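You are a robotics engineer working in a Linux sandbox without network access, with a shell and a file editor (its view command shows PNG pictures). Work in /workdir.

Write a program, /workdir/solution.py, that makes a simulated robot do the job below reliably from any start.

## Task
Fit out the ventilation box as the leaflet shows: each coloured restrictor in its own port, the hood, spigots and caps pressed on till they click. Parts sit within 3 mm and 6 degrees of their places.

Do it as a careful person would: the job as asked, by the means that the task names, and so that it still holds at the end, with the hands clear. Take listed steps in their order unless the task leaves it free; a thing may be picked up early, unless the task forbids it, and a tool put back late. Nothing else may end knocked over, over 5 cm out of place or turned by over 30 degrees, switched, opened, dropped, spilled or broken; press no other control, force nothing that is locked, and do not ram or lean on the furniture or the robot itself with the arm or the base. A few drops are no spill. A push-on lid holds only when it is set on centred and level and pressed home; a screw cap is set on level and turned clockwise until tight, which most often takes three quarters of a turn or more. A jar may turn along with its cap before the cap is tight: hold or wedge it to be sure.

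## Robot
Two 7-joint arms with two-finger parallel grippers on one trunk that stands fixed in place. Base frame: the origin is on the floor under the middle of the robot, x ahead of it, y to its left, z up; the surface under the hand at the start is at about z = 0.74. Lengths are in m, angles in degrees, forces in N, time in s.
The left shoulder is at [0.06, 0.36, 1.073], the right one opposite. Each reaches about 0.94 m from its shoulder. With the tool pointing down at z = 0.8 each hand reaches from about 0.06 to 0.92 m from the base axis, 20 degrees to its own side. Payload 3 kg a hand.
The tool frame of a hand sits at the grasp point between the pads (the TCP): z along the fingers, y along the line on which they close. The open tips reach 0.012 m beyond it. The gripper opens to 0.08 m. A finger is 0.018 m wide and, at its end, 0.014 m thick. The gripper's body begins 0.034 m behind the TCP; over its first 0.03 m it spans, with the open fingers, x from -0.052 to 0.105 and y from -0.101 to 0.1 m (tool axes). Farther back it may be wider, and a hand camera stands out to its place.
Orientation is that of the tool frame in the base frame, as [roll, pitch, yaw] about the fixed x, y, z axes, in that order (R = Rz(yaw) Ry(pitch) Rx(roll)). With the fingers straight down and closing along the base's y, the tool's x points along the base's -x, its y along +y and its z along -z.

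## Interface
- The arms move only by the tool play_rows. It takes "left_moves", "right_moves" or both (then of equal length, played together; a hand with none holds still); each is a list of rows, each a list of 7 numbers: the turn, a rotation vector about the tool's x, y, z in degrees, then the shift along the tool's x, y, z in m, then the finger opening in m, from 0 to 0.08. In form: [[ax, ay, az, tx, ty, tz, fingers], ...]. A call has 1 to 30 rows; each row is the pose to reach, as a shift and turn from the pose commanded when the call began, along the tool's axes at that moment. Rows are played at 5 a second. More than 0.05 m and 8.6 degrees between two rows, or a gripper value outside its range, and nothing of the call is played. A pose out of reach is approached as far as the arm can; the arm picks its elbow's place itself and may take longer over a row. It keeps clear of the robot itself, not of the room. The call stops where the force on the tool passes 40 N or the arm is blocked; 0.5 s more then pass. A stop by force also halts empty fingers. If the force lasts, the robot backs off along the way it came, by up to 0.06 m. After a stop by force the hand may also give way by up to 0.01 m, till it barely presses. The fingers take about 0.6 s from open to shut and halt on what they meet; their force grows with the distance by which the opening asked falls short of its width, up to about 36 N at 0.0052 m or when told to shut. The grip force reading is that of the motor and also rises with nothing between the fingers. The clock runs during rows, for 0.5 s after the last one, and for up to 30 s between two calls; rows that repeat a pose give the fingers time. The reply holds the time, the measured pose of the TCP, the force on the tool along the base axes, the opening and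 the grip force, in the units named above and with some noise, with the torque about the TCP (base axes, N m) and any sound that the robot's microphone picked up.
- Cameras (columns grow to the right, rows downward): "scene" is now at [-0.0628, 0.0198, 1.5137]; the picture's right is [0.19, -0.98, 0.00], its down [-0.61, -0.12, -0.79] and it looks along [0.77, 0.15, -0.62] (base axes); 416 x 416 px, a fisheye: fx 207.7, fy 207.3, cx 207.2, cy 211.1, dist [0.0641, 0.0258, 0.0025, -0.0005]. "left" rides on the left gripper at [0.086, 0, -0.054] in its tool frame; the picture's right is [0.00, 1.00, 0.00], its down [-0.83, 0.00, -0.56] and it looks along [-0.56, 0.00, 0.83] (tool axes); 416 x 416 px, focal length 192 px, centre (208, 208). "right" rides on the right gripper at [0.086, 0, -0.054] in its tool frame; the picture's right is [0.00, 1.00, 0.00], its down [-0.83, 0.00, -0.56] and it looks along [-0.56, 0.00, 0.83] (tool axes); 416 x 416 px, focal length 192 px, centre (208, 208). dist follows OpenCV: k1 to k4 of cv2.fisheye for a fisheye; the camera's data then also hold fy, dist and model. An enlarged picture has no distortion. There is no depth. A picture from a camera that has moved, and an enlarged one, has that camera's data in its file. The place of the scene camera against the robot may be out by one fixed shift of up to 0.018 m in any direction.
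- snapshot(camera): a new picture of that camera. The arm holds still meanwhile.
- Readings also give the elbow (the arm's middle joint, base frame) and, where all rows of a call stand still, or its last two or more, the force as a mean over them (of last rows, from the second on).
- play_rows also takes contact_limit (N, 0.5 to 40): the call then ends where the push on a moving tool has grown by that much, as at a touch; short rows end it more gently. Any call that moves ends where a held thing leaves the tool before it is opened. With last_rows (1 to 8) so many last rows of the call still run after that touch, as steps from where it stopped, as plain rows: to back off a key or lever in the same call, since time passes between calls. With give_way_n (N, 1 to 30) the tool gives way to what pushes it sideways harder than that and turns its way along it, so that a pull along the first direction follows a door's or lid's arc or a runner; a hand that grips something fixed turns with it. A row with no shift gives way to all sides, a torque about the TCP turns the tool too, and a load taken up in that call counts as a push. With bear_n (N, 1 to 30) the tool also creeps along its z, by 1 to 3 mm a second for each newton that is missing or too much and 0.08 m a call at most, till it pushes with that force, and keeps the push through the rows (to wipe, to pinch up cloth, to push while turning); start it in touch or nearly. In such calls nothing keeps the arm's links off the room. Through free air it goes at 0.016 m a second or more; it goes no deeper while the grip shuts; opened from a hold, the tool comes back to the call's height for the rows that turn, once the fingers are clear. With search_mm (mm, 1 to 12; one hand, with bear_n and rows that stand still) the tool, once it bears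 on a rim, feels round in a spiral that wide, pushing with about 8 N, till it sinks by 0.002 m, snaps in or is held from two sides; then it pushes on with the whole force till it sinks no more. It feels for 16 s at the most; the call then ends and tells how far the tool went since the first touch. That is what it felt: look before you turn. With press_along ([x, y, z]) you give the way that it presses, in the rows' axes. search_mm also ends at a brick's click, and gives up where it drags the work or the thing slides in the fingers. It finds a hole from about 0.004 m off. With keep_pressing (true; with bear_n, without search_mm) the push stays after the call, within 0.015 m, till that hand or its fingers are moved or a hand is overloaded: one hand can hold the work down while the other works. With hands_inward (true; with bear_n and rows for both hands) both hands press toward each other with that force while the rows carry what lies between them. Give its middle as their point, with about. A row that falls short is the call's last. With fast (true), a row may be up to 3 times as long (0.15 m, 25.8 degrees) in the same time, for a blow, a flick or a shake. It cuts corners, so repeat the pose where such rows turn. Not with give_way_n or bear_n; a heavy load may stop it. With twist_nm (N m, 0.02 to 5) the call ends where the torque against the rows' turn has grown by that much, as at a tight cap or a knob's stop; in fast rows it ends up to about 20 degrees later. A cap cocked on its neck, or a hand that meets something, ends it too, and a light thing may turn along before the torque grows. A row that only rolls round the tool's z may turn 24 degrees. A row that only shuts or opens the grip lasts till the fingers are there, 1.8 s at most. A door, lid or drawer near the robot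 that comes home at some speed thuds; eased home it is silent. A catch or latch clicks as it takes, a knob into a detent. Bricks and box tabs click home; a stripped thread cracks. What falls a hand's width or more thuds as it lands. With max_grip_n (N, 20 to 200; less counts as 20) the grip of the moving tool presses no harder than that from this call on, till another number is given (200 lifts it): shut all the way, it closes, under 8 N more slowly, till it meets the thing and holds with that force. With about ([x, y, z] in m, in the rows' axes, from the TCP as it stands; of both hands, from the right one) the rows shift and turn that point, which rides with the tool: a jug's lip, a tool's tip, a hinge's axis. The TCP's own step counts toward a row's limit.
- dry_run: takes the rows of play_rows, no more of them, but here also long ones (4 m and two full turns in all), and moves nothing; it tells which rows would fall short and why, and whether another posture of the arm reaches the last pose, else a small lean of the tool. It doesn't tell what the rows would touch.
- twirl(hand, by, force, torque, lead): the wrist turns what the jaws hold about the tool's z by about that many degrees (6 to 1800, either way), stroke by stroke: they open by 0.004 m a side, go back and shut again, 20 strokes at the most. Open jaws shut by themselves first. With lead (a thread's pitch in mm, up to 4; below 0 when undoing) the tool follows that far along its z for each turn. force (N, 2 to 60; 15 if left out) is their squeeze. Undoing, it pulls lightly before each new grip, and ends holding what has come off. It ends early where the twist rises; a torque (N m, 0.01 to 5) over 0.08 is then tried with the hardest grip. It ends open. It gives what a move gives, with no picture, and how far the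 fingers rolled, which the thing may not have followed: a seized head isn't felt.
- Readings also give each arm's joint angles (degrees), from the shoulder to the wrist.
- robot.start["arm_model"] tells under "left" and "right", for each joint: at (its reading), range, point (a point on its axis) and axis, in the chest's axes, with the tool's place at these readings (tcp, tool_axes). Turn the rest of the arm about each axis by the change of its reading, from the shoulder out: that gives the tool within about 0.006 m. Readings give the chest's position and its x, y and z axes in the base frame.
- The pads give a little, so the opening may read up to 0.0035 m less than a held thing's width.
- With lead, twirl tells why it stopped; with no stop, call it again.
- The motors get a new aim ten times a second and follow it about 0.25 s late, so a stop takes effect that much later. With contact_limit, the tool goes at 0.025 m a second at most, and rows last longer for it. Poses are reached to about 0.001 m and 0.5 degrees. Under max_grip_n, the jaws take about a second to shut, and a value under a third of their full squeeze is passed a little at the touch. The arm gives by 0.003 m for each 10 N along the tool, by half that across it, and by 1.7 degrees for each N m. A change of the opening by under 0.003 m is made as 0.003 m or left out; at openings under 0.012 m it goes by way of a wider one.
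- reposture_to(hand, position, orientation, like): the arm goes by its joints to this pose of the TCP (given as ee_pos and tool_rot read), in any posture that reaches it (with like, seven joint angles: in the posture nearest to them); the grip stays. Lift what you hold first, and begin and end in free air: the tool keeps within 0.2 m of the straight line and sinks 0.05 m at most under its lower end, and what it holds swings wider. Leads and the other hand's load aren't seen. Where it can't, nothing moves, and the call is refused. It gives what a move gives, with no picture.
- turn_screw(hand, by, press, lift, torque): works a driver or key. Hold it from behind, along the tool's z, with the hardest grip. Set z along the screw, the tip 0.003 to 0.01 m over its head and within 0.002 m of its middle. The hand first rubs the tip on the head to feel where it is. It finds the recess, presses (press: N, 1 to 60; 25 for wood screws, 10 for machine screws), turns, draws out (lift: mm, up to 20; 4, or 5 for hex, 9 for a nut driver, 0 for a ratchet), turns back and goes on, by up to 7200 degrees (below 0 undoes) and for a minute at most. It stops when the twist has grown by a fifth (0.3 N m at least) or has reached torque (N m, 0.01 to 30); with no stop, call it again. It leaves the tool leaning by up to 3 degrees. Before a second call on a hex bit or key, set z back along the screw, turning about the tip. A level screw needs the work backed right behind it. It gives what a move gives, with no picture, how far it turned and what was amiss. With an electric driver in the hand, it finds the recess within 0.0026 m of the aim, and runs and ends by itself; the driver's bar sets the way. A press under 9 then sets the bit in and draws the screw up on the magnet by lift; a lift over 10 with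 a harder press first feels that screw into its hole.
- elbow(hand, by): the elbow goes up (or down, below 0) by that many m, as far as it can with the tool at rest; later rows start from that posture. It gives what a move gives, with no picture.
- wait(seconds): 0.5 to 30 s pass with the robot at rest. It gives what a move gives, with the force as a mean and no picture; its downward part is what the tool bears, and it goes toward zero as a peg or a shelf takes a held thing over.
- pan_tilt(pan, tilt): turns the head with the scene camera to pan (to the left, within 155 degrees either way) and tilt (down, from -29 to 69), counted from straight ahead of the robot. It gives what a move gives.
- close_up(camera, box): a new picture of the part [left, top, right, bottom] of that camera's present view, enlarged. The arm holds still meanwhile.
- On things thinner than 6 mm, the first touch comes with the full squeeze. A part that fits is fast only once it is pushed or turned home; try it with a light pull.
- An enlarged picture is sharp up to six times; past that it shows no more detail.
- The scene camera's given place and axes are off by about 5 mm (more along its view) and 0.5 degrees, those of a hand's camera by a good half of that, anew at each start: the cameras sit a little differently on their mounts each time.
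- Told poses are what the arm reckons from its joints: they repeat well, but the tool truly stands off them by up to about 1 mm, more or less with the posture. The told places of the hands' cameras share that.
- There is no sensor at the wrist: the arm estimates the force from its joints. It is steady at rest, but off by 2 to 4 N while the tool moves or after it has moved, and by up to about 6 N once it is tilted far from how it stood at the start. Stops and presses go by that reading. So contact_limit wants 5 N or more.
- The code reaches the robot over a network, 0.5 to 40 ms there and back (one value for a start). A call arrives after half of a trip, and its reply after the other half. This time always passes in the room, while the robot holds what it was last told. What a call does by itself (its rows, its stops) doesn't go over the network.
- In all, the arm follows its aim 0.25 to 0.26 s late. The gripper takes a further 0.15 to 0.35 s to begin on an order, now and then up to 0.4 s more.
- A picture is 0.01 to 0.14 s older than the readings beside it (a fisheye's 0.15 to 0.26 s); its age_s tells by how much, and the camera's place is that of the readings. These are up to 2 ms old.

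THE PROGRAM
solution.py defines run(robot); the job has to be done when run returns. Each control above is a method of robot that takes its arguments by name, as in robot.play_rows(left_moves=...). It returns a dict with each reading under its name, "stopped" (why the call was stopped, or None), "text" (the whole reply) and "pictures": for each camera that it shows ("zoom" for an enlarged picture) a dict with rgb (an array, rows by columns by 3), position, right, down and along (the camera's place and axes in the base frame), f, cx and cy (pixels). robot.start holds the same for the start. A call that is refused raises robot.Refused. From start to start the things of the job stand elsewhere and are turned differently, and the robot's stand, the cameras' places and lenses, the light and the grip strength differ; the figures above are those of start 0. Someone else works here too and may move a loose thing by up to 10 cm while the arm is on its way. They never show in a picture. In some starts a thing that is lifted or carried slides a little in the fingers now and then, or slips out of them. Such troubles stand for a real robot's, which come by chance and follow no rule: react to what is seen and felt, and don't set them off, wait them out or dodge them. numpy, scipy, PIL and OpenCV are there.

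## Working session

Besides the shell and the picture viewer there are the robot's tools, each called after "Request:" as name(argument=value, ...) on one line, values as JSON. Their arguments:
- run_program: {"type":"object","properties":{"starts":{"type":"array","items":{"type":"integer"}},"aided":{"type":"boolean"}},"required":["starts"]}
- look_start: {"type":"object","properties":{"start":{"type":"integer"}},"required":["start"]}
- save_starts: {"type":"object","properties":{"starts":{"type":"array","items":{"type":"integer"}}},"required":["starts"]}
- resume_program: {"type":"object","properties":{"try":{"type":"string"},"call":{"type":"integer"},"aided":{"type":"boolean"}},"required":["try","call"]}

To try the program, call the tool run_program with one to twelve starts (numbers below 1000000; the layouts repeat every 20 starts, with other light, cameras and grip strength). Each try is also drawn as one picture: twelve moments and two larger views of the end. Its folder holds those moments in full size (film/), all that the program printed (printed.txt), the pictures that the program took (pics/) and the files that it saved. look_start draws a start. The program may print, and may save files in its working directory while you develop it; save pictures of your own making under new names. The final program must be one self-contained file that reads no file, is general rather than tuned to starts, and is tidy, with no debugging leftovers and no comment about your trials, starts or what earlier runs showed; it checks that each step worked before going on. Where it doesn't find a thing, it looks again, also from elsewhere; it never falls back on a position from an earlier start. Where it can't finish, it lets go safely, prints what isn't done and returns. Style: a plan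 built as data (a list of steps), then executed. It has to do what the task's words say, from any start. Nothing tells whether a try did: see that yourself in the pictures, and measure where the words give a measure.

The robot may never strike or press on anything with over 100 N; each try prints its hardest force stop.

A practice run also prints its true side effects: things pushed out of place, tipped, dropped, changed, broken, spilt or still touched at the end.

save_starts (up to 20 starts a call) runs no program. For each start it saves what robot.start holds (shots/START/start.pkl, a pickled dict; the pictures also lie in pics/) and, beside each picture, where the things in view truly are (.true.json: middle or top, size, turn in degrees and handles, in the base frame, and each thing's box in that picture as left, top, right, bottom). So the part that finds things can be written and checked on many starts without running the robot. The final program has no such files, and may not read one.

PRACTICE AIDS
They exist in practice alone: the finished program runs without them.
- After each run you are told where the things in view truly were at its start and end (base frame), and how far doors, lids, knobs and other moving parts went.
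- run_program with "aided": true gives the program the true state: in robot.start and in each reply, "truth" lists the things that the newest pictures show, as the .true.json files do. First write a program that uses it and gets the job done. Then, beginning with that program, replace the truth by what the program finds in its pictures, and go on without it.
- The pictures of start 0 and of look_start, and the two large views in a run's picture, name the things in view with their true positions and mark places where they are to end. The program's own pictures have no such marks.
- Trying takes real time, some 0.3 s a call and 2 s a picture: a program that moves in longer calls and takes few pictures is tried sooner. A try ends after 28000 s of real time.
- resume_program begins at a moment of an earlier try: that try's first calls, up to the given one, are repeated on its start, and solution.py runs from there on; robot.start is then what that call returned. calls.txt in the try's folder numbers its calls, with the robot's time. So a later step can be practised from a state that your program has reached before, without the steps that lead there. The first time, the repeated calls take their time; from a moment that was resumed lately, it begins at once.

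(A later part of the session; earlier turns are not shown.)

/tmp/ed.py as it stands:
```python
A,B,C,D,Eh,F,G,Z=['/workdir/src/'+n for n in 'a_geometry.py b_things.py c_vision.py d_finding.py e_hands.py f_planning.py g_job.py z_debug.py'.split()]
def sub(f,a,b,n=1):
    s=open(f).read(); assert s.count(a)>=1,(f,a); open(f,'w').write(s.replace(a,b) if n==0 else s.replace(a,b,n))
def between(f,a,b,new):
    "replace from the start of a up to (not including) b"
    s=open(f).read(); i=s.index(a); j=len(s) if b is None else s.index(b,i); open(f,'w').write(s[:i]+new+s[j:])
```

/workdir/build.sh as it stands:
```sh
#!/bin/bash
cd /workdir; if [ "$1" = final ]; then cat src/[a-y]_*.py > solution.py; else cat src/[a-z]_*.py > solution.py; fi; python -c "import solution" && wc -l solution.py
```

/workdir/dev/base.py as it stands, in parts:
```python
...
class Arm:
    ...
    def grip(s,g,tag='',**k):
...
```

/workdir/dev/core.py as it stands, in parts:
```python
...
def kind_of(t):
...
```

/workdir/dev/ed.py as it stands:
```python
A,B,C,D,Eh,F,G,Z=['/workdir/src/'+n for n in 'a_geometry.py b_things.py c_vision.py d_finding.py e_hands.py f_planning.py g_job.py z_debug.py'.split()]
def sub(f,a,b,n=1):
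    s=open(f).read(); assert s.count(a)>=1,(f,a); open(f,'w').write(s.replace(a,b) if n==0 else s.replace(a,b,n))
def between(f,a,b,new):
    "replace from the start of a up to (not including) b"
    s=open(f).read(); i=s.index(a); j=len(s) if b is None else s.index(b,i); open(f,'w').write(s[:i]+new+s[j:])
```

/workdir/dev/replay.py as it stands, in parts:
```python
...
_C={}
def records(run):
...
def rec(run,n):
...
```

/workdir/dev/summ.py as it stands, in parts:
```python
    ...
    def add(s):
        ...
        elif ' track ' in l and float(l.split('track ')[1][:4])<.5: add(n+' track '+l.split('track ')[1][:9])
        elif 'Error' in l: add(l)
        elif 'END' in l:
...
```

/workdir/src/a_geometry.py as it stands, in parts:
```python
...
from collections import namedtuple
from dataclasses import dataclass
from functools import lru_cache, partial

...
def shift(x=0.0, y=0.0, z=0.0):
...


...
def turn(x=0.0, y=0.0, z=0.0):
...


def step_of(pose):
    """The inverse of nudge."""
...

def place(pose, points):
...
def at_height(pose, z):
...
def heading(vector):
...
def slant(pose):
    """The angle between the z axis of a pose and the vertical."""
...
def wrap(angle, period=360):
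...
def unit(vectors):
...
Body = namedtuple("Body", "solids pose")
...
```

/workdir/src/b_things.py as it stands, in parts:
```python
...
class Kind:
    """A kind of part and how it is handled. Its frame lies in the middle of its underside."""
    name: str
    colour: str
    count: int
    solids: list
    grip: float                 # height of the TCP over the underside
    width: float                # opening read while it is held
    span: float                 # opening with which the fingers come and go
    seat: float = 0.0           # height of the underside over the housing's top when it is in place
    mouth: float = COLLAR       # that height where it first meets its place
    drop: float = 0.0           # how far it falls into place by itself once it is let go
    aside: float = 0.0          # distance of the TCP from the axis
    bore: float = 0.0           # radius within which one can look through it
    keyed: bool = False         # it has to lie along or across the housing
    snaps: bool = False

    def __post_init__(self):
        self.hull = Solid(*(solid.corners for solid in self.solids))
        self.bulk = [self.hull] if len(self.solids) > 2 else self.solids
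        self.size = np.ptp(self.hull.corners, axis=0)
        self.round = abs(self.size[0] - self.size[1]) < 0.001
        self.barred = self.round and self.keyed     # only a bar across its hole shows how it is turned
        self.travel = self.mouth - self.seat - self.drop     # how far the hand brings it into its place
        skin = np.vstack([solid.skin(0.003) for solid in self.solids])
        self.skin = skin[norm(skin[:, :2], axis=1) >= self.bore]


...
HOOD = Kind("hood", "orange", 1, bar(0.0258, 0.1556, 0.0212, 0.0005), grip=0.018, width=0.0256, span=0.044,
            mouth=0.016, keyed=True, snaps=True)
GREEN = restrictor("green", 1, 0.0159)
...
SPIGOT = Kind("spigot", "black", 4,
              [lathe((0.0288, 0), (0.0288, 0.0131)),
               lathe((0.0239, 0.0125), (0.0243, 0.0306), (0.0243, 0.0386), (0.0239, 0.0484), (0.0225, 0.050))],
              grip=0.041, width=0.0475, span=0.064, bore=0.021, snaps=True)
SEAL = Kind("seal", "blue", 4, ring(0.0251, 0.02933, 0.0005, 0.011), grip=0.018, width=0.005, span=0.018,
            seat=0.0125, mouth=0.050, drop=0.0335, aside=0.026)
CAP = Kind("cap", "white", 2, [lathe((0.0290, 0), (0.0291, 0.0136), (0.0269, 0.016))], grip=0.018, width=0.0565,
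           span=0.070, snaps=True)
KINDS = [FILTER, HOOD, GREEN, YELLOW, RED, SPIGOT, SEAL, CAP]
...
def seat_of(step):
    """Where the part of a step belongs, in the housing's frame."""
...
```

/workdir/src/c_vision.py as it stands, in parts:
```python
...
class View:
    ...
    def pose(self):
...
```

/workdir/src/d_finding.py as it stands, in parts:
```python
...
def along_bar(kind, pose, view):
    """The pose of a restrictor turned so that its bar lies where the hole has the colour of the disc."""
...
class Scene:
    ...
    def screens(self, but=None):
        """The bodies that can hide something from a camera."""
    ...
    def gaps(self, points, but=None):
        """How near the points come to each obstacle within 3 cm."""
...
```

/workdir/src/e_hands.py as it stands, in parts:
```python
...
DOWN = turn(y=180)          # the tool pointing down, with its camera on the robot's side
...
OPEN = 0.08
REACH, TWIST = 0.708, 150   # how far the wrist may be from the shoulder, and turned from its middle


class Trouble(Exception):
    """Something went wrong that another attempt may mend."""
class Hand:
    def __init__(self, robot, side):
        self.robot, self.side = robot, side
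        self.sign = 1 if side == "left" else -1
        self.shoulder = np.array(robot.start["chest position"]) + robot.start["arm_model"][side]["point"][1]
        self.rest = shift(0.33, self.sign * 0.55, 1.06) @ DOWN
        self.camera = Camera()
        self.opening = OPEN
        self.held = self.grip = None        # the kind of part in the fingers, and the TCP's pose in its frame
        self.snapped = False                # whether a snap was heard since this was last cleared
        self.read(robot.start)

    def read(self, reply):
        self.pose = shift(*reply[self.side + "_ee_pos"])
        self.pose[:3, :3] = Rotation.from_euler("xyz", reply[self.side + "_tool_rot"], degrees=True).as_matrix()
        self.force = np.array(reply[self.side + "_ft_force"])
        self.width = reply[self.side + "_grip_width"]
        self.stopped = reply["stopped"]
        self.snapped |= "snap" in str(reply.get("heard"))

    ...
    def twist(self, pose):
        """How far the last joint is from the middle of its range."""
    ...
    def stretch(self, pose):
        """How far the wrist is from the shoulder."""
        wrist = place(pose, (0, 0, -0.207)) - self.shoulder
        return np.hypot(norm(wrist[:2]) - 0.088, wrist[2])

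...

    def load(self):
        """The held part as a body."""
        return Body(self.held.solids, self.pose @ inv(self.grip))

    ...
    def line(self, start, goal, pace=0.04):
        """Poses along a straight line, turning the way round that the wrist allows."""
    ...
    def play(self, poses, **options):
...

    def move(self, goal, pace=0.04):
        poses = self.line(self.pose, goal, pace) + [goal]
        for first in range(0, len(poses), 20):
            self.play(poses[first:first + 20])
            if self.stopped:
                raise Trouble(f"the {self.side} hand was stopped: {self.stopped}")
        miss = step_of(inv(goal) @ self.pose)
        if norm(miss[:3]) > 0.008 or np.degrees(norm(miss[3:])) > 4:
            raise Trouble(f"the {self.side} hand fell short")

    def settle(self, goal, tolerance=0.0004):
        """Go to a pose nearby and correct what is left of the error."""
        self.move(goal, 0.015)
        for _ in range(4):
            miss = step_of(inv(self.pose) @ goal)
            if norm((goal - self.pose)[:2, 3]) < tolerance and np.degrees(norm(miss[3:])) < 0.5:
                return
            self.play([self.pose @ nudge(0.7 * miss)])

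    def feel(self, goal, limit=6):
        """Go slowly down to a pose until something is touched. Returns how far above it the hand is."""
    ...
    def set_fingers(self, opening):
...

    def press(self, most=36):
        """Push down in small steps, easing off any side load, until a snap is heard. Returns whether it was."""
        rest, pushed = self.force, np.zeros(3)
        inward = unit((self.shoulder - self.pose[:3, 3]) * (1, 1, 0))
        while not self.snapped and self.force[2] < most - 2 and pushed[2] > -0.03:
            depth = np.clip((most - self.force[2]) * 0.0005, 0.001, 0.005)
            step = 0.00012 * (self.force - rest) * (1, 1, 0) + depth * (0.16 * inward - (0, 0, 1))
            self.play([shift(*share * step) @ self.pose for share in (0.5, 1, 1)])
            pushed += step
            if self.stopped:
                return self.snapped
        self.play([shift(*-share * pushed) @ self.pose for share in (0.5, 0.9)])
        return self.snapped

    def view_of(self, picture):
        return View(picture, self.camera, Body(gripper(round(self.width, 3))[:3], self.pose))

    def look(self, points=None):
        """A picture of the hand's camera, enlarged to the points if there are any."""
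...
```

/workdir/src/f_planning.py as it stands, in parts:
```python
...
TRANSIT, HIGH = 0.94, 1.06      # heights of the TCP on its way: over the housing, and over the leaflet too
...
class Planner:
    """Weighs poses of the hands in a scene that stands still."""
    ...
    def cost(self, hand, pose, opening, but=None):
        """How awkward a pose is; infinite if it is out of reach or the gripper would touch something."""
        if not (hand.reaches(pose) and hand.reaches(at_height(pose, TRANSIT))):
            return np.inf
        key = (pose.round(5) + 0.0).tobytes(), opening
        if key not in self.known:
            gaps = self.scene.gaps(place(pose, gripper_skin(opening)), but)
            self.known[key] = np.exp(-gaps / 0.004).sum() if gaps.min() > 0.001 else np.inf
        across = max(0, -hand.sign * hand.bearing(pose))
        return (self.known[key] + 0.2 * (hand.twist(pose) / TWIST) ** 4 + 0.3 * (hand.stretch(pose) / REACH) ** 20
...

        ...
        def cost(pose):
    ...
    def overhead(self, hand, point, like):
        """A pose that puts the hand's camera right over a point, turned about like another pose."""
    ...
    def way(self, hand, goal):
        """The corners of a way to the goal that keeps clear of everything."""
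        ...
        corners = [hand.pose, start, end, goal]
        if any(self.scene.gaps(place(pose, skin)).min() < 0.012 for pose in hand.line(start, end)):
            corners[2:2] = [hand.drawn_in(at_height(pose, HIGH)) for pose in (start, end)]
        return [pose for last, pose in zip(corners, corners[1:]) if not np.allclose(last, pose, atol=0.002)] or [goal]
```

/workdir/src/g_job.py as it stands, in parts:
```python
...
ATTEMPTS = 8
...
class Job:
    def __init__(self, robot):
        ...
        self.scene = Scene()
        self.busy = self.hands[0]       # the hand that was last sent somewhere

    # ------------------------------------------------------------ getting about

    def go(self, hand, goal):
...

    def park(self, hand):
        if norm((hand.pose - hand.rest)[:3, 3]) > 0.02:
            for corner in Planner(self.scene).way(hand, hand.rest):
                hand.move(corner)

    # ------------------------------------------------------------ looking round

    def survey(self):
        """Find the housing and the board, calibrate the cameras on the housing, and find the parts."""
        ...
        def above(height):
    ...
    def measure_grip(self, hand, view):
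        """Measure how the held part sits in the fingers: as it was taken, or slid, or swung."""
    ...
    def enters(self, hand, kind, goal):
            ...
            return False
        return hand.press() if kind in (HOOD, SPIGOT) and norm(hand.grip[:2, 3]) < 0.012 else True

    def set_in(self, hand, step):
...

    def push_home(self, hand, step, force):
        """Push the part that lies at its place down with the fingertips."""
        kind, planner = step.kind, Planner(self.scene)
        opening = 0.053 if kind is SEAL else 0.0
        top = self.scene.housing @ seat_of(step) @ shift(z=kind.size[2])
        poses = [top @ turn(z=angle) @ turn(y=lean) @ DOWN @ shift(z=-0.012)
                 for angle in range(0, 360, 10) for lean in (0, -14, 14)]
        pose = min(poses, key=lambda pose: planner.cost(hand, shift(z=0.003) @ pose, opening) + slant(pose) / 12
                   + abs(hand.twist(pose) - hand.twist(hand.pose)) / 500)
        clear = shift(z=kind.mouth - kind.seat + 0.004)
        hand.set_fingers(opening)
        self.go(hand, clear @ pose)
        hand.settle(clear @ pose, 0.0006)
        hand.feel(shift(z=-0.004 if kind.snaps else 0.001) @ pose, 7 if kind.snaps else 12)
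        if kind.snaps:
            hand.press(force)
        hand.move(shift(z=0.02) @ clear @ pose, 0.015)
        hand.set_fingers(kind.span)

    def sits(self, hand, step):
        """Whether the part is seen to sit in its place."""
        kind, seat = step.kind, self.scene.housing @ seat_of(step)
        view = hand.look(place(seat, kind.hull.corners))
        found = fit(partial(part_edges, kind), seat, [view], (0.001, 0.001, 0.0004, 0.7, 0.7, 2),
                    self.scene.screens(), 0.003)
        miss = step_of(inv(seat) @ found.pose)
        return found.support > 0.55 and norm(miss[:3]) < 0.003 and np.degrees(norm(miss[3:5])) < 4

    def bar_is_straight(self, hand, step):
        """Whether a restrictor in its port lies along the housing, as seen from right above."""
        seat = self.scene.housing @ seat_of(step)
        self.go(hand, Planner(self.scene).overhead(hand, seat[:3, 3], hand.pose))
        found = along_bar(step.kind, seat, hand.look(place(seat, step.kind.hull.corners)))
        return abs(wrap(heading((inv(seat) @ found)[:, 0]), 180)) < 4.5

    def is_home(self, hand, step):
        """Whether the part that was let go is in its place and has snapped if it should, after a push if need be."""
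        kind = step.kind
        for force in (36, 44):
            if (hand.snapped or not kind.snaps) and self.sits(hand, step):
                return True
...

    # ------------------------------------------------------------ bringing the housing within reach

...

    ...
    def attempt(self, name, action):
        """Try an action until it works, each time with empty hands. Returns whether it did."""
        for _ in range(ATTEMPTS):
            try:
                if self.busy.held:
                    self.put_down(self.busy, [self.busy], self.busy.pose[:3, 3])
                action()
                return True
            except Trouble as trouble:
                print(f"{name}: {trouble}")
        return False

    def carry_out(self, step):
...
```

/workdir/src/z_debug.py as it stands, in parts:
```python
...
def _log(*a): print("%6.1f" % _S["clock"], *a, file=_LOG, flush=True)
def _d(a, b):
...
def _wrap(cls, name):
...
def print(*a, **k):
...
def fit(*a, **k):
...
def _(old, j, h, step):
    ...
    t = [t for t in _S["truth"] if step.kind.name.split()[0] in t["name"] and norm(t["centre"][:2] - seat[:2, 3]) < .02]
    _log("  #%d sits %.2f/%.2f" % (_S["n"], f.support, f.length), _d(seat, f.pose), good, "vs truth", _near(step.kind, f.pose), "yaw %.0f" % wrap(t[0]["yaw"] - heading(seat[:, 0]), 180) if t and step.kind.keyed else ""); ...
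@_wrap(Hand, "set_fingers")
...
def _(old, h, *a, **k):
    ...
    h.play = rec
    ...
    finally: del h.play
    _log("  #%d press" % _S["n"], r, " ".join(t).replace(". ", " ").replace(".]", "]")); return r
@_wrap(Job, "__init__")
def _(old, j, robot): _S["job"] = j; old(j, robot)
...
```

```bash
cd /workdir && cat > /tmp/t41.py <<'E'
import sys; sys.path.insert(0,'/workdir/dev')
from replay import *
from collections import defaultdict
class H:
    def load(s): return Body(s.held.solids, s.pose@inv(s.grip))
def old(hand, view):
    measure = partial(fit, partial(part_edges, hand.held), hand.load().pose, [view], about=hand.grip)
    best = measure(freedom=(0.001, 0.001, 0.0004, 0.4, 0.4, 0.7), slide=0.004)
    if best.support < 0.85:
        slid = measure(freedom=(0.002, 0.001, 0.005, 1, 2, 0.7))
        best = slid if slid.support > best.support + 0.12 else best
    if best.support < 0.65:
        swung = max((measure(freedom=(0.003, 0.001, 0.004, 2, 20, 1), start=hand.pose @ turn(y=angle) @ inv(hand.grip)) for angle in range(-36, 37, 12)), key=lambda found: found.support)
        best = swung if swung.support > best.support + 0.15 else best
    if best.support > 0.4: hand.grip = inv(best.pose) @ hand.pose
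def new(hand,view): Job.measure_grip(None,hand,view)
fs={'old':old,'new':new}
st=defaultdict(list)
for run in sorted(glob.glob('/workdir/runs/02[12]*')+glob.glob('/workdir/runs/020*')):
    try: R=records(run)
    except Exception: continue
    hs=None; cnt=0
    for n,r in R.items():
        if r['held'] is None or r['grip'] is None: hs=None; continue
        k=KINDS[r['held']]
        if hs is None:
            hs={f:H() for f in fs}; cnt=0
            for h in hs.values(): h.held=k; h.grip=r['grip']
        cnt+=1
        if cnt>3: continue
        v,S,_=rec(run,n); ds={}
        for f,h in hs.items():
            h.pose=r['pose']; fs[f](h,v)
            c=place(h.load().pose,(0,0,k.size[2]/2)); t=[t for t in r['truth'] if kind_of(t) is k]
            if not t: continue
            t=min(t,key=lambda t:norm(t['centre']-c)); d=r['pose'][:3,:3].T@(t['centre']-c)*1000
            if norm(d)<30 and cnt==3: st[k.name.split()[-1],f].append(d); ds[f]=d
        if ds and max(norm(d) for d in ds.values())>2.5: print(run.split('/')[-1],n,k.name,ds)
    _C.clear() if '_C' in globals() else None
for k,v in sorted(st.items()): v=np.array(v); print(k,len(v),v.mean(0),v.std(0))
E
cat > /tmp/e1.py <<'E'
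import sys; sys.path.insert(0,'/workdir/dev')
from ed import *
between(G,'        if best.support < 0.85:\n            slid','        if best.support < 0.65:\n            swung','''        if best.support < 0.65 or norm((best.pose - hand.load().pose)[:3, 3]) > 0.002:
            slid = measure(freedom=(0.0005, 0.001, 0.005, 0.4, 1, 0.7))
            if slid.support > best.support - 0.03 and (hand.load().pose - slid.pose)[2, 3] > 0.0015:
                best = slid
''')
E
python /tmp/e1.py; time python /tmp/t41.py
```

```text
020_start20 83 hood {'old': array([ 0.81,  0.17, -1.2 ]), 'new': array([ 1.16,  0.16, -2.42])}
020_start35 216 yellow restrictor {'old': array([-2.13, -0.31,  1.47]), 'new': array([-1.54, -0.34,  0.58])}
020_start35 466 seal {'old': array([-1.76, -1.06,  1.58]), 'new': array([-1.76, -1.06,  1.58])}
020_start51 36 filter {'old': array([-1.65,  0.2 ,  4.65]), 'new': array([ 0.58,  0.27, -3.92])}
021_start105 236 spigot {'old': array([-1.1 , -0.88,  2.13]), 'new': array([-1.1 , -0.88,  2.13])}
022_start109 85 green restrictor {'old': array([-2.04,  0.87,  1.84]), 'new': array([-0.56,  0.85, -0.19])}
022_start109 211 spigot {'old': array([ 1.36,  0.92, -1.95]), 'new': array([ 1.36,  0.92, -1.95])}
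022_start110 82 green restrictor {'old': array([-2.03,  0.6 ,  2.23]), 'new': array([-0.74,  0.66,  0.39])}
022_start110 111 yellow restrictor {'old': array([-2.87,  1.3 ,  3.14]), 'new': array([-0.43,  1.27,  0.24])}
022_start110 298 spigot {'old': array([ 1.05,  1.53, -1.8 ]), 'new': array([ 1.05,  1.53, -1.8 ])}
022_start114 92 green restrictor {'old': array([-0.96, -0.61,  2.29]), 'new': array([ 0.57, -0.57,  0.21])}
('cap', 'new') 22 [-0.35  0.21  0.06] [0.5  0.59 0.31]
('cap', 'old') 22 [-0.4   0.21  0.1 ] [0.55 0.59 0.31]
('filter', 'new') 16 [ 0.23  0.31 -0.37] [0.98 0.51 0.99]
('filter', 'old') 16 [0.09 0.3  0.17] [1.08 0.51 1.22]
('hood', 'new') 16 [-0.43  0.19 -0.43] [0.75 0.62 0.7 ]
('hood', 'old') 16 [-0.42  0.19 -0.48] [0.69 0.61 0.67]
('restrictor', 'new') 62 [-0.38  0.03  0.01] [0.69 0.62 0.44]
('restrictor', 'old') 62 [-0.59  0.02  0.3 ] [0.83 0.62 0.83]
('seal', 'new') 49 [-0.7  -0.19 -0.4 ] [0.56 0.75 0.62]
('seal', 'old') 49 [-0.71 -0.2  -0.39] [0.54 0.75 0.61]
('spigot', 'new') 57 [-0.09 -0.05 -0.33] [0.66 0.7  0.86]
('spigot', 'old') 57 [-0.09 -0.05 -0.33] [0.66 0.7  0.86]
real	1m26.886s
user	1m51.011s
sys	0m1.481s
```

```bash
cd /workdir && cat > /tmp/e2.py <<'E'
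import sys; sys.path.insert(0,'/workdir/dev')
from ed import *
sub(Eh,'''REACH, TWIST = 0.708, 150   # how far the wrist may be from the shoulder, and turned from its middle
''','''NEAR, REACH = 0.222, 0.708  # how near to the shoulder and how far from it the wrist is planned to be
TWIST = 150                 # how far the last joint is planned to turn from its middle
''')
sub(Eh,'''        self.rest = shift(0.33, self.sign * 0.55, 1.06) @ DOWN
''','''        self.rest = shift(0.45, self.sign * 0.62, 1.12) @ DOWN
''')
sub(Eh,'''        self.stopped = reply["stopped"]
''','''        self.askew = abs(reply[self.side + "_joint angles"][2]) > 50      # the elbow has swung far aside
        self.stopped = reply["stopped"]
''')
between(Eh,'        wrist = place(pose, (0, 0, -0.207))','    def load(self):','''        x, y, z = place(inv(pose), self.shoulder)
        return np.hypot(np.hypot(x, y) - 0.088, z + 0.207)

    def reaches(self, pose):
        """Whether a pose is within reach; a hand that already holds its part may go closer to its limits."""
        slack = self.held is not None
        return (NEAR - 0.005 * slack < self.stretch(pose) < REACH + 0.007 * slack
                and abs(self.twist(pose)) < TWIST + 7 * slack)

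    def drawn_in(self, pose):
        """The pose, moved towards the shoulder or away from it if it is out of reach."""
        outward = 0.005 * unit((pose[:3, 3] - self.shoulder) * (1, 1, 0))
        while self.stretch(pose) > REACH:
            pose = shift(*-outward) @ pose
        while self.stretch(pose) < NEAR:
            pose = shift(*outward) @ pose
        return pose

''')
between(Eh,'    def move(self, goal','    def settle(','''    def move(self, goal, pace=0.04):
        poses = self.line(self.pose, goal, pace) + [goal]
        for first in range(0, len(poses), 20):
            leg = poses[first:first + 20]
            self.play(leg)
            if self.stopped:
                raise Trouble(f"the {self.side} hand was stopped: {self.stopped}")
            miss = step_of(inv(leg[-1]) @ self.pose)
            if norm(miss[:3]) > 0.008 or np.degrees(norm(miss[3:])) > 4:
                raise Trouble(f"the {self.side} hand fell short")

    def raise_elbow(self):
        """Take the posture with the elbow upright at the resting pose, if the arm finds a way there."""
        with suppress(self.robot.Refused):
            self.read(self.robot.reposture_to(hand=self.side, position=self.rest[:3, 3].tolist(),
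                                              orientation=[180, 0, 180], like=[-34, -15, 0, 125, 0, 70, -11]))

''')
sub(A,'from dataclasses import dataclass\n','from contextlib import suppress\nfrom dataclasses import dataclass\n')
sub(F,'''        if not (hand.reaches(pose) and hand.reaches(at_height(pose, TRANSIT))):
            return np.inf
''','''        if not all(hand.reaches(at_height(pose, z)) for z in np.linspace(pose[2, 3], TRANSIT, 4)):
            return np.inf
''')
sub(F,'''        if any(self.scene.gaps(place(pose, skin)).min() < 0.012 for pose in hand.line(start, end)):
''','''        if any(hand.stretch(pose) < NEAR - 0.005 or self.scene.gaps(place(pose, skin)).min() < 0.012
               for pose in hand.line(start, end)):
''')
sub(F,'''hand.drawn_in(at_height(pose, HIGH)) for pose in (start, end)]''','''hand.drawn_in(at_height(pose, max(HIGH, pose[2, 3]))) for pose in (start, end)]''')
between(G,'    def park(self, hand):','    # ------------------------------------------------------------ looking round','''    def park(self, hand):
        if norm((hand.pose - hand.rest)[:3, 3]) > 0.02:
            for corner in Planner(self.scene).way(hand, hand.rest):
                hand.move(corner)
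            if hand.askew and hand.held is None:
                hand.raise_elbow()

''')
sub(G,'''                action()
                return True
''','''                if self.busy.askew and self.scene.board is not None:
                    self.park(self.busy)
                action()
                return True
''')
E
python /tmp/e2.py; cat > /tmp/t42.py <<'E'
import sys; sys.path.insert(0,'/workdir/dev')
from core import *
import pickle
class R:
    def __init__(s,st): s.start=st
print(os.listdir('shots/0'), os.listdir('shots/0/pics'))
for lay in range(20):
    T={}
    for f in glob.glob('shots/%d/pics/*.true.json'%lay):
        d=json.load(open(f)); d=d if isinstance(d,list) else d.get('things',d)
        for t in d: T[t['name'],tuple(np.round(t['centre'],2))]=t
    print(lay,len(T),end='; ')
print(t)
E
python /tmp/t42.py; ls runs/005_start1; cat dev/data.py
```

```text
['start.pkl', 'pics'] ['000_scene.png', '000_left.json', '000_left.png', '000_scene.json', '000_scene.true.json', '000_right.true.json', '000_right.png', '000_left.true.json', '000_right.json']
0 16; 1 16; 2 16; 3 16; 4 16; 5 16; 6 16; 7 16; 8 16; 9 16; 10 16; 11 16; 12 16; 13 16; 14 16; 15 16; 16 16; 17 16; 18 16; 19 16; {'name': 'white blanking cap', 'centre': [0.432, 0.249, 0.757], 'size': [0.058, 0.058, 0.016], 'yaw': -177.0, 'tilt': 0, 'foot_top_z': [0.749, 0.765], 'box': [256, 52, 291, 93]}
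calls.txt
film
film.png
pics
printed.txt
solution.py
truth.json
import json,glob,os,numpy as np
from util import load
def dataset(run):
    d=json.load(open(run+'/log.json')); fs=[f for f in sorted(glob.glob(run+'/pics/*.png')) if '/000_' not in f]
    L=[l for l in d['log'] if 'hand' in l]; assert len(L)==len(fs),(len(L),len(fs))
    for l,f in zip(L,fs): l['file']=f
    return L,d['truth']
RUNS=['runs/017_start20']+sorted(glob.glob('runs/018_*'))
```

```bash
cd /workdir && cat > /tmp/t42.py <<'E'
import sys; sys.path.insert(0,'/workdir/dev')
from core import *
for lay in range(20):
    T={}
    for f in glob.glob('shots/%d/pics/*.true.json'%lay):
        d=json.load(open(f)); d=d if isinstance(d,list) else d.get('things',d)
        for t in d: T[t['name'],tuple(np.round(t['centre'],2))]=t
    out=[]
    for t in T.values():
        c=np.array(t['centre']); r=min(norm(c[:2]-(0.06,s*0.36)) for s in (1,-1))
        if r<0.34 or r>0.76 or t['tilt']>3: out.append('%s(%.2f,%.2f) r%.2f t%d'%(t['name'].split()[-1][:5],c[0],c[1],r,t['tilt']))
    h=[t for t in T.values() if 'housing' in t['name']][0]
    print(lay,np.round(h['centre'][:2],2),'; '.join(out))
E
python /tmp/t42.py
```

```text
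0 [0.71 0.12] spigo(0.51,-0.31) r0.45 t16
1 [ 0.63 -0.04] 
2 [0.61 0.18] seal(0.64,-0.27) r0.59 t17
3 [0.78 0.24] seal(0.58,-0.33) r0.52 t13
4 [ 0.58 -0.04] spigo(0.38,-0.48) r0.34 t17
5 [0.72 0.08] seal(0.65,-0.37) r0.59 t15
6 [0.63 0.08] 
7 [0.5  0.13] restr(0.34,0.19) r0.33 t0; restr(0.35,0.26) r0.31 t0; hood(0.34,0.41) r0.29 t0; spigo(0.30,-0.31) r0.25 t15; cap(0.43,0.55) r0.42 t18
8 [0.52 0.09] restr(0.32,0.39) r0.27 t0; seal(0.48,-0.37) r0.42 t12; spigo(0.38,-0.24) r0.34 t0; spigo(0.33,-0.38) r0.27 t12; cap(0.32,0.29) r0.26 t0
9 [0.66 0.15] spigo(0.45,-0.29) r0.40 t14
10 [0.68 0.07] spigo(0.53,-0.38) r0.47 t14
11 [0.66 0.21] spigo(0.39,-0.34) r0.33 t13
12 [0.49 0.04] restr(0.28,0.11) r0.34 t0; restr(0.33,0.27) r0.28 t0; hood(0.38,0.45) r0.33 t7; spigo(0.35,-0.29) r0.30 t0; spigo(0.36,-0.39) r0.31 t0
13 [0.6  0.08] seal(0.51,-0.37) r0.45 t17; hood(0.60,0.50) r0.55 t7
14 [ 0.68 -0.02] 
15 [0.71 0.25] seal(0.62,-0.31) r0.57 t17; spigo(0.40,-0.31) r0.34 t18
16 [0.58 0.15] 
17 [0.62 0.04] seal(0.65,-0.42) r0.59 t13
18 [0.59 0.1 ] spigo(0.38,-0.32) r0.32 t0
19 [0.63 0.02] 
```

```bash
cd /workdir && cat > /tmp/e3.py <<'E'
import sys; sys.path.insert(0,'/workdir/dev')
from ed import *
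sub(B,'''    keyed: bool = False ''','''    tips: float = 0.0           # opening with which the fingertips push it home
    pushes: tuple = (10, 10)    # the forces with which they do so, one after the other
    keyed: bool = False ''')
sub(B,'mouth=0.016, keyed=True, snaps=True)','mouth=0.016, pushes=(36, 44), keyed=True, snaps=True)')
sub(B,'bore=0.021, snaps=True)','bore=0.021, tips=0.034, pushes=(36, 44), snaps=True)')
sub(B,'drop=0.0335, aside=0.026)','drop=0.0335, aside=0.026, tips=0.053, pushes=(18, 26, 34))')
sub(B,'span=0.070, snaps=True)','span=0.070, pushes=(36, 44), snaps=True)')
between(Eh,'    def press(self','    def view_of','''    def press(self, most=36):
        """Push down in small steps, easing off any side load, until a snap is heard or the force is reached.

        Then ease the push off. Returns the lowest height that the TCP came to.
        """
        rest, pushed, lowest = self.force, np.zeros(3), self.pose[2, 3]
        inward = unit((self.shoulder - self.pose[:3, 3]) * (1, 1, 0))
        while not self.snapped and self.force[2] < most - 2 and pushed[2] > -0.03:
            depth = np.clip((most - self.force[2]) * 0.0005, 0.001, 0.005)
            step = 0.00012 * (self.force - rest) * (1, 1, 0) + depth * (0.16 * inward - (0, 0, 1))
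            self.play([shift(*share * step) @ self.pose for share in (0.5, 1, 1)])
            pushed, lowest = pushed + step, min(lowest, self.pose[2, 3])
            if self.stopped:
                return lowest
        self.play([shift(*-share * pushed) @ self.pose for share in (0.5, 0.9)])
        return lowest

''')
sub(G,'''        return hand.press() if kind in (HOOD, SPIGOT) and norm(hand.grip[:2, 3]) < 0.012 else True
''','''        if kind in (HOOD, SPIGOT) and norm(hand.grip[:2, 3]) < 0.012:
            hand.press()
            return hand.snapped
        return True
''')
between(G,'    def push_home(','    # ------------------------------------------------------------ bringing','''    def push_home(self, hand, step, force):
        """Push the part that lies at its place down with the fingertips. Returns how high over its seat it stays."""
        kind, planner = step.kind, Planner(self.scene)
        top = self.scene.housing @ seat_of(step) @ shift(z=kind.size[2])
        # Leaning fingers push with an edge of their tips.
        poses = [top @ turn(z=angle) @ turn(y=lean) @ DOWN @ shift(0.009 * np.sign(lean), 0, -0.012)
                 for angle in range(0, 360, 10) for lean in (0, -14, 14)]
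        pose = min(poses, key=lambda pose: planner.cost(hand, shift(z=0.003) @ pose, kind.tips) + slant(pose) / 12
                   + abs(hand.twist(pose) - hand.twist(hand.pose)) / 500)
        clear = shift(z=kind.mouth - kind.seat + 0.004)
        hand.set_fingers(kind.tips)
        self.go(hand, clear @ pose)
        hand.settle(clear @ pose, 0.0006)
        hand.feel(shift(z=-0.002) @ pose, 7)
        lowest = hand.press(force)
        hand.move(shift(z=0.02) @ clear @ pose, 0.015)
        hand.set_fingers(kind.span)
        return lowest - pose[2, 3]

    def sits(self, hand, step):
        """How clearly the part is seen to sit in its place, from 0 to 1."""
        kind, seat = step.kind, self.scene.housing @ seat_of(step)
        view = hand.look(place(seat, kind.hull.corners))
        found = fit(partial(part_edges, kind), seat, [view], (0.001, 0.001, 0.0004, 0.7, 0.7, 2),
                    self.scene.screens(), 0.003)
        miss = step_of(inv(seat) @ found.pose)
        return found.support if norm(miss[:3]) < 0.003 and np.degrees(norm(miss[3:5])) < 4 else 0.0

    def is_home(self, hand, step):
        """Whether the part that was let go has snapped on or is seen in its place, after a push if need be."""
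        kind = step.kind
        if hand.snapped if kind.snaps else self.sits(hand, step) > 0.75:
            return True
        for force in kind.pushes:
            high = self.push_home(hand, step, force)
            if hand.snapped if kind.snaps else abs(high) < 0.0025 and self.sits(hand, step) > 0.5:
                return True
        return False

    def bar_is_straight(self, hand, step):
        """Whether a restrictor in its port lies along the housing, as seen from right above."""
        seat = self.scene.housing @ seat_of(step)
        self.go(hand, Planner(self.scene).overhead(hand, seat[:3, 3], hand.pose))
        found = along_bar(step.kind, seat, hand.look(place(seat, step.kind.hull.corners)))
        return abs(wrap(heading((inv(seat) @ found)[:, 0]), 180)) < (3.5 if self.tries < 3 else 5.5)

''')
sub(G,'''        for _ in range(ATTEMPTS):
            try:''','''        for self.tries in range(ATTEMPTS):
            try:''')
sub(G,'''        self.busy = self.hands[0]       # the hand that was last sent somewhere
''','''        self.busy = self.hands[0]       # the hand that was last sent somewhere
        self.tries = 0                  # how often the present step has failed
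''')
sub(Z,'''_d(seat, f.pose), good,''','''_d(seat, f.pose), good > .75,''')
sub(Z,'''_log("  #%d press" % _S["n"], r,''','''_log("  #%d press" % _S["n"], h.snapped,''')
sub(Z,'''@_wrap(Job, "__init__")''','''@_wrap(Job, "push_home")
def _(old, j, h, step, force):
    r = old(j, h, step, force); _log("  #%d pushed %.1f lean %.0f" % (_S["n"], r * 1000, slant(h.pose))); return r
@_wrap(Hand, "raise_elbow")
def _(old, h):
    a = np.round(_S[h.side]).astype(int); old(h); _log("  #%d elbow" % _S["n"], h.side, a, np.round(_S[h.side]).astype(int))
@_wrap(Job, "__init__")''')
E
python /tmp/e3.py; ./build.sh; grep -h " bar " runs/022*/log.txt | awk '{print $NF}' | sort -n | uniq -c | tr '\n' ';'; for r in runs/022*; do grep -B1 " bar " $r/log.txt | grep -o "yaw.*\|bar.*" | paste - - | awk '{printf "%s/%s ",$2,$4}'; done
```

```text
1613 solution.py
      1 -3;      1 -2;      6 -1;     14 0;      6 1;      1 2;      3 4;0/1 -1/4 -0/0 1/0 -0/-1 0/0 0/-1 -0/4 0/0 -1/0 -0/0 0/0 0/1 5/4 0/0 0/0 0/0 1/1 1/2 0/1 -0/0 -1/-1 -0/-1 -0/0 0/1 -3/-2 -2/-3 0/-1 1/0 -1/-1 1/1 -0/0 
```

```bash
cd /workdir && python - <<'E'
import sys; sys.path.insert(0,'/workdir/dev')
from ed import *
sub(G,'(3.5 if self.tries < 3 else 5.5)','(4.5 if self.tries < 3 else 6.5)')
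sub(G,'''        for self.tries in range(ATTEMPTS):
            try:''','''        self.tries = 0
        while self.tries < ATTEMPTS:
            try:''')
sub(G,'''                print(f"{name}: {trouble}")
''','''                print(f"{name}: {trouble}")
                self.tries += 1
''')
sub('/workdir/dev/summ.py',"        elif 'Error' in l","        elif ' pushed ' in l and 'seal' in step: add(l[8:].strip())\n        elif ' elbow ' in l: add(n+' elbow'+('' if abs(int(l.split('[')[2].split()[2]))<25 else ' BAD'))\n        elif 'Error' in l")
E
./build.sh
```

```text
1615 solution.py
```

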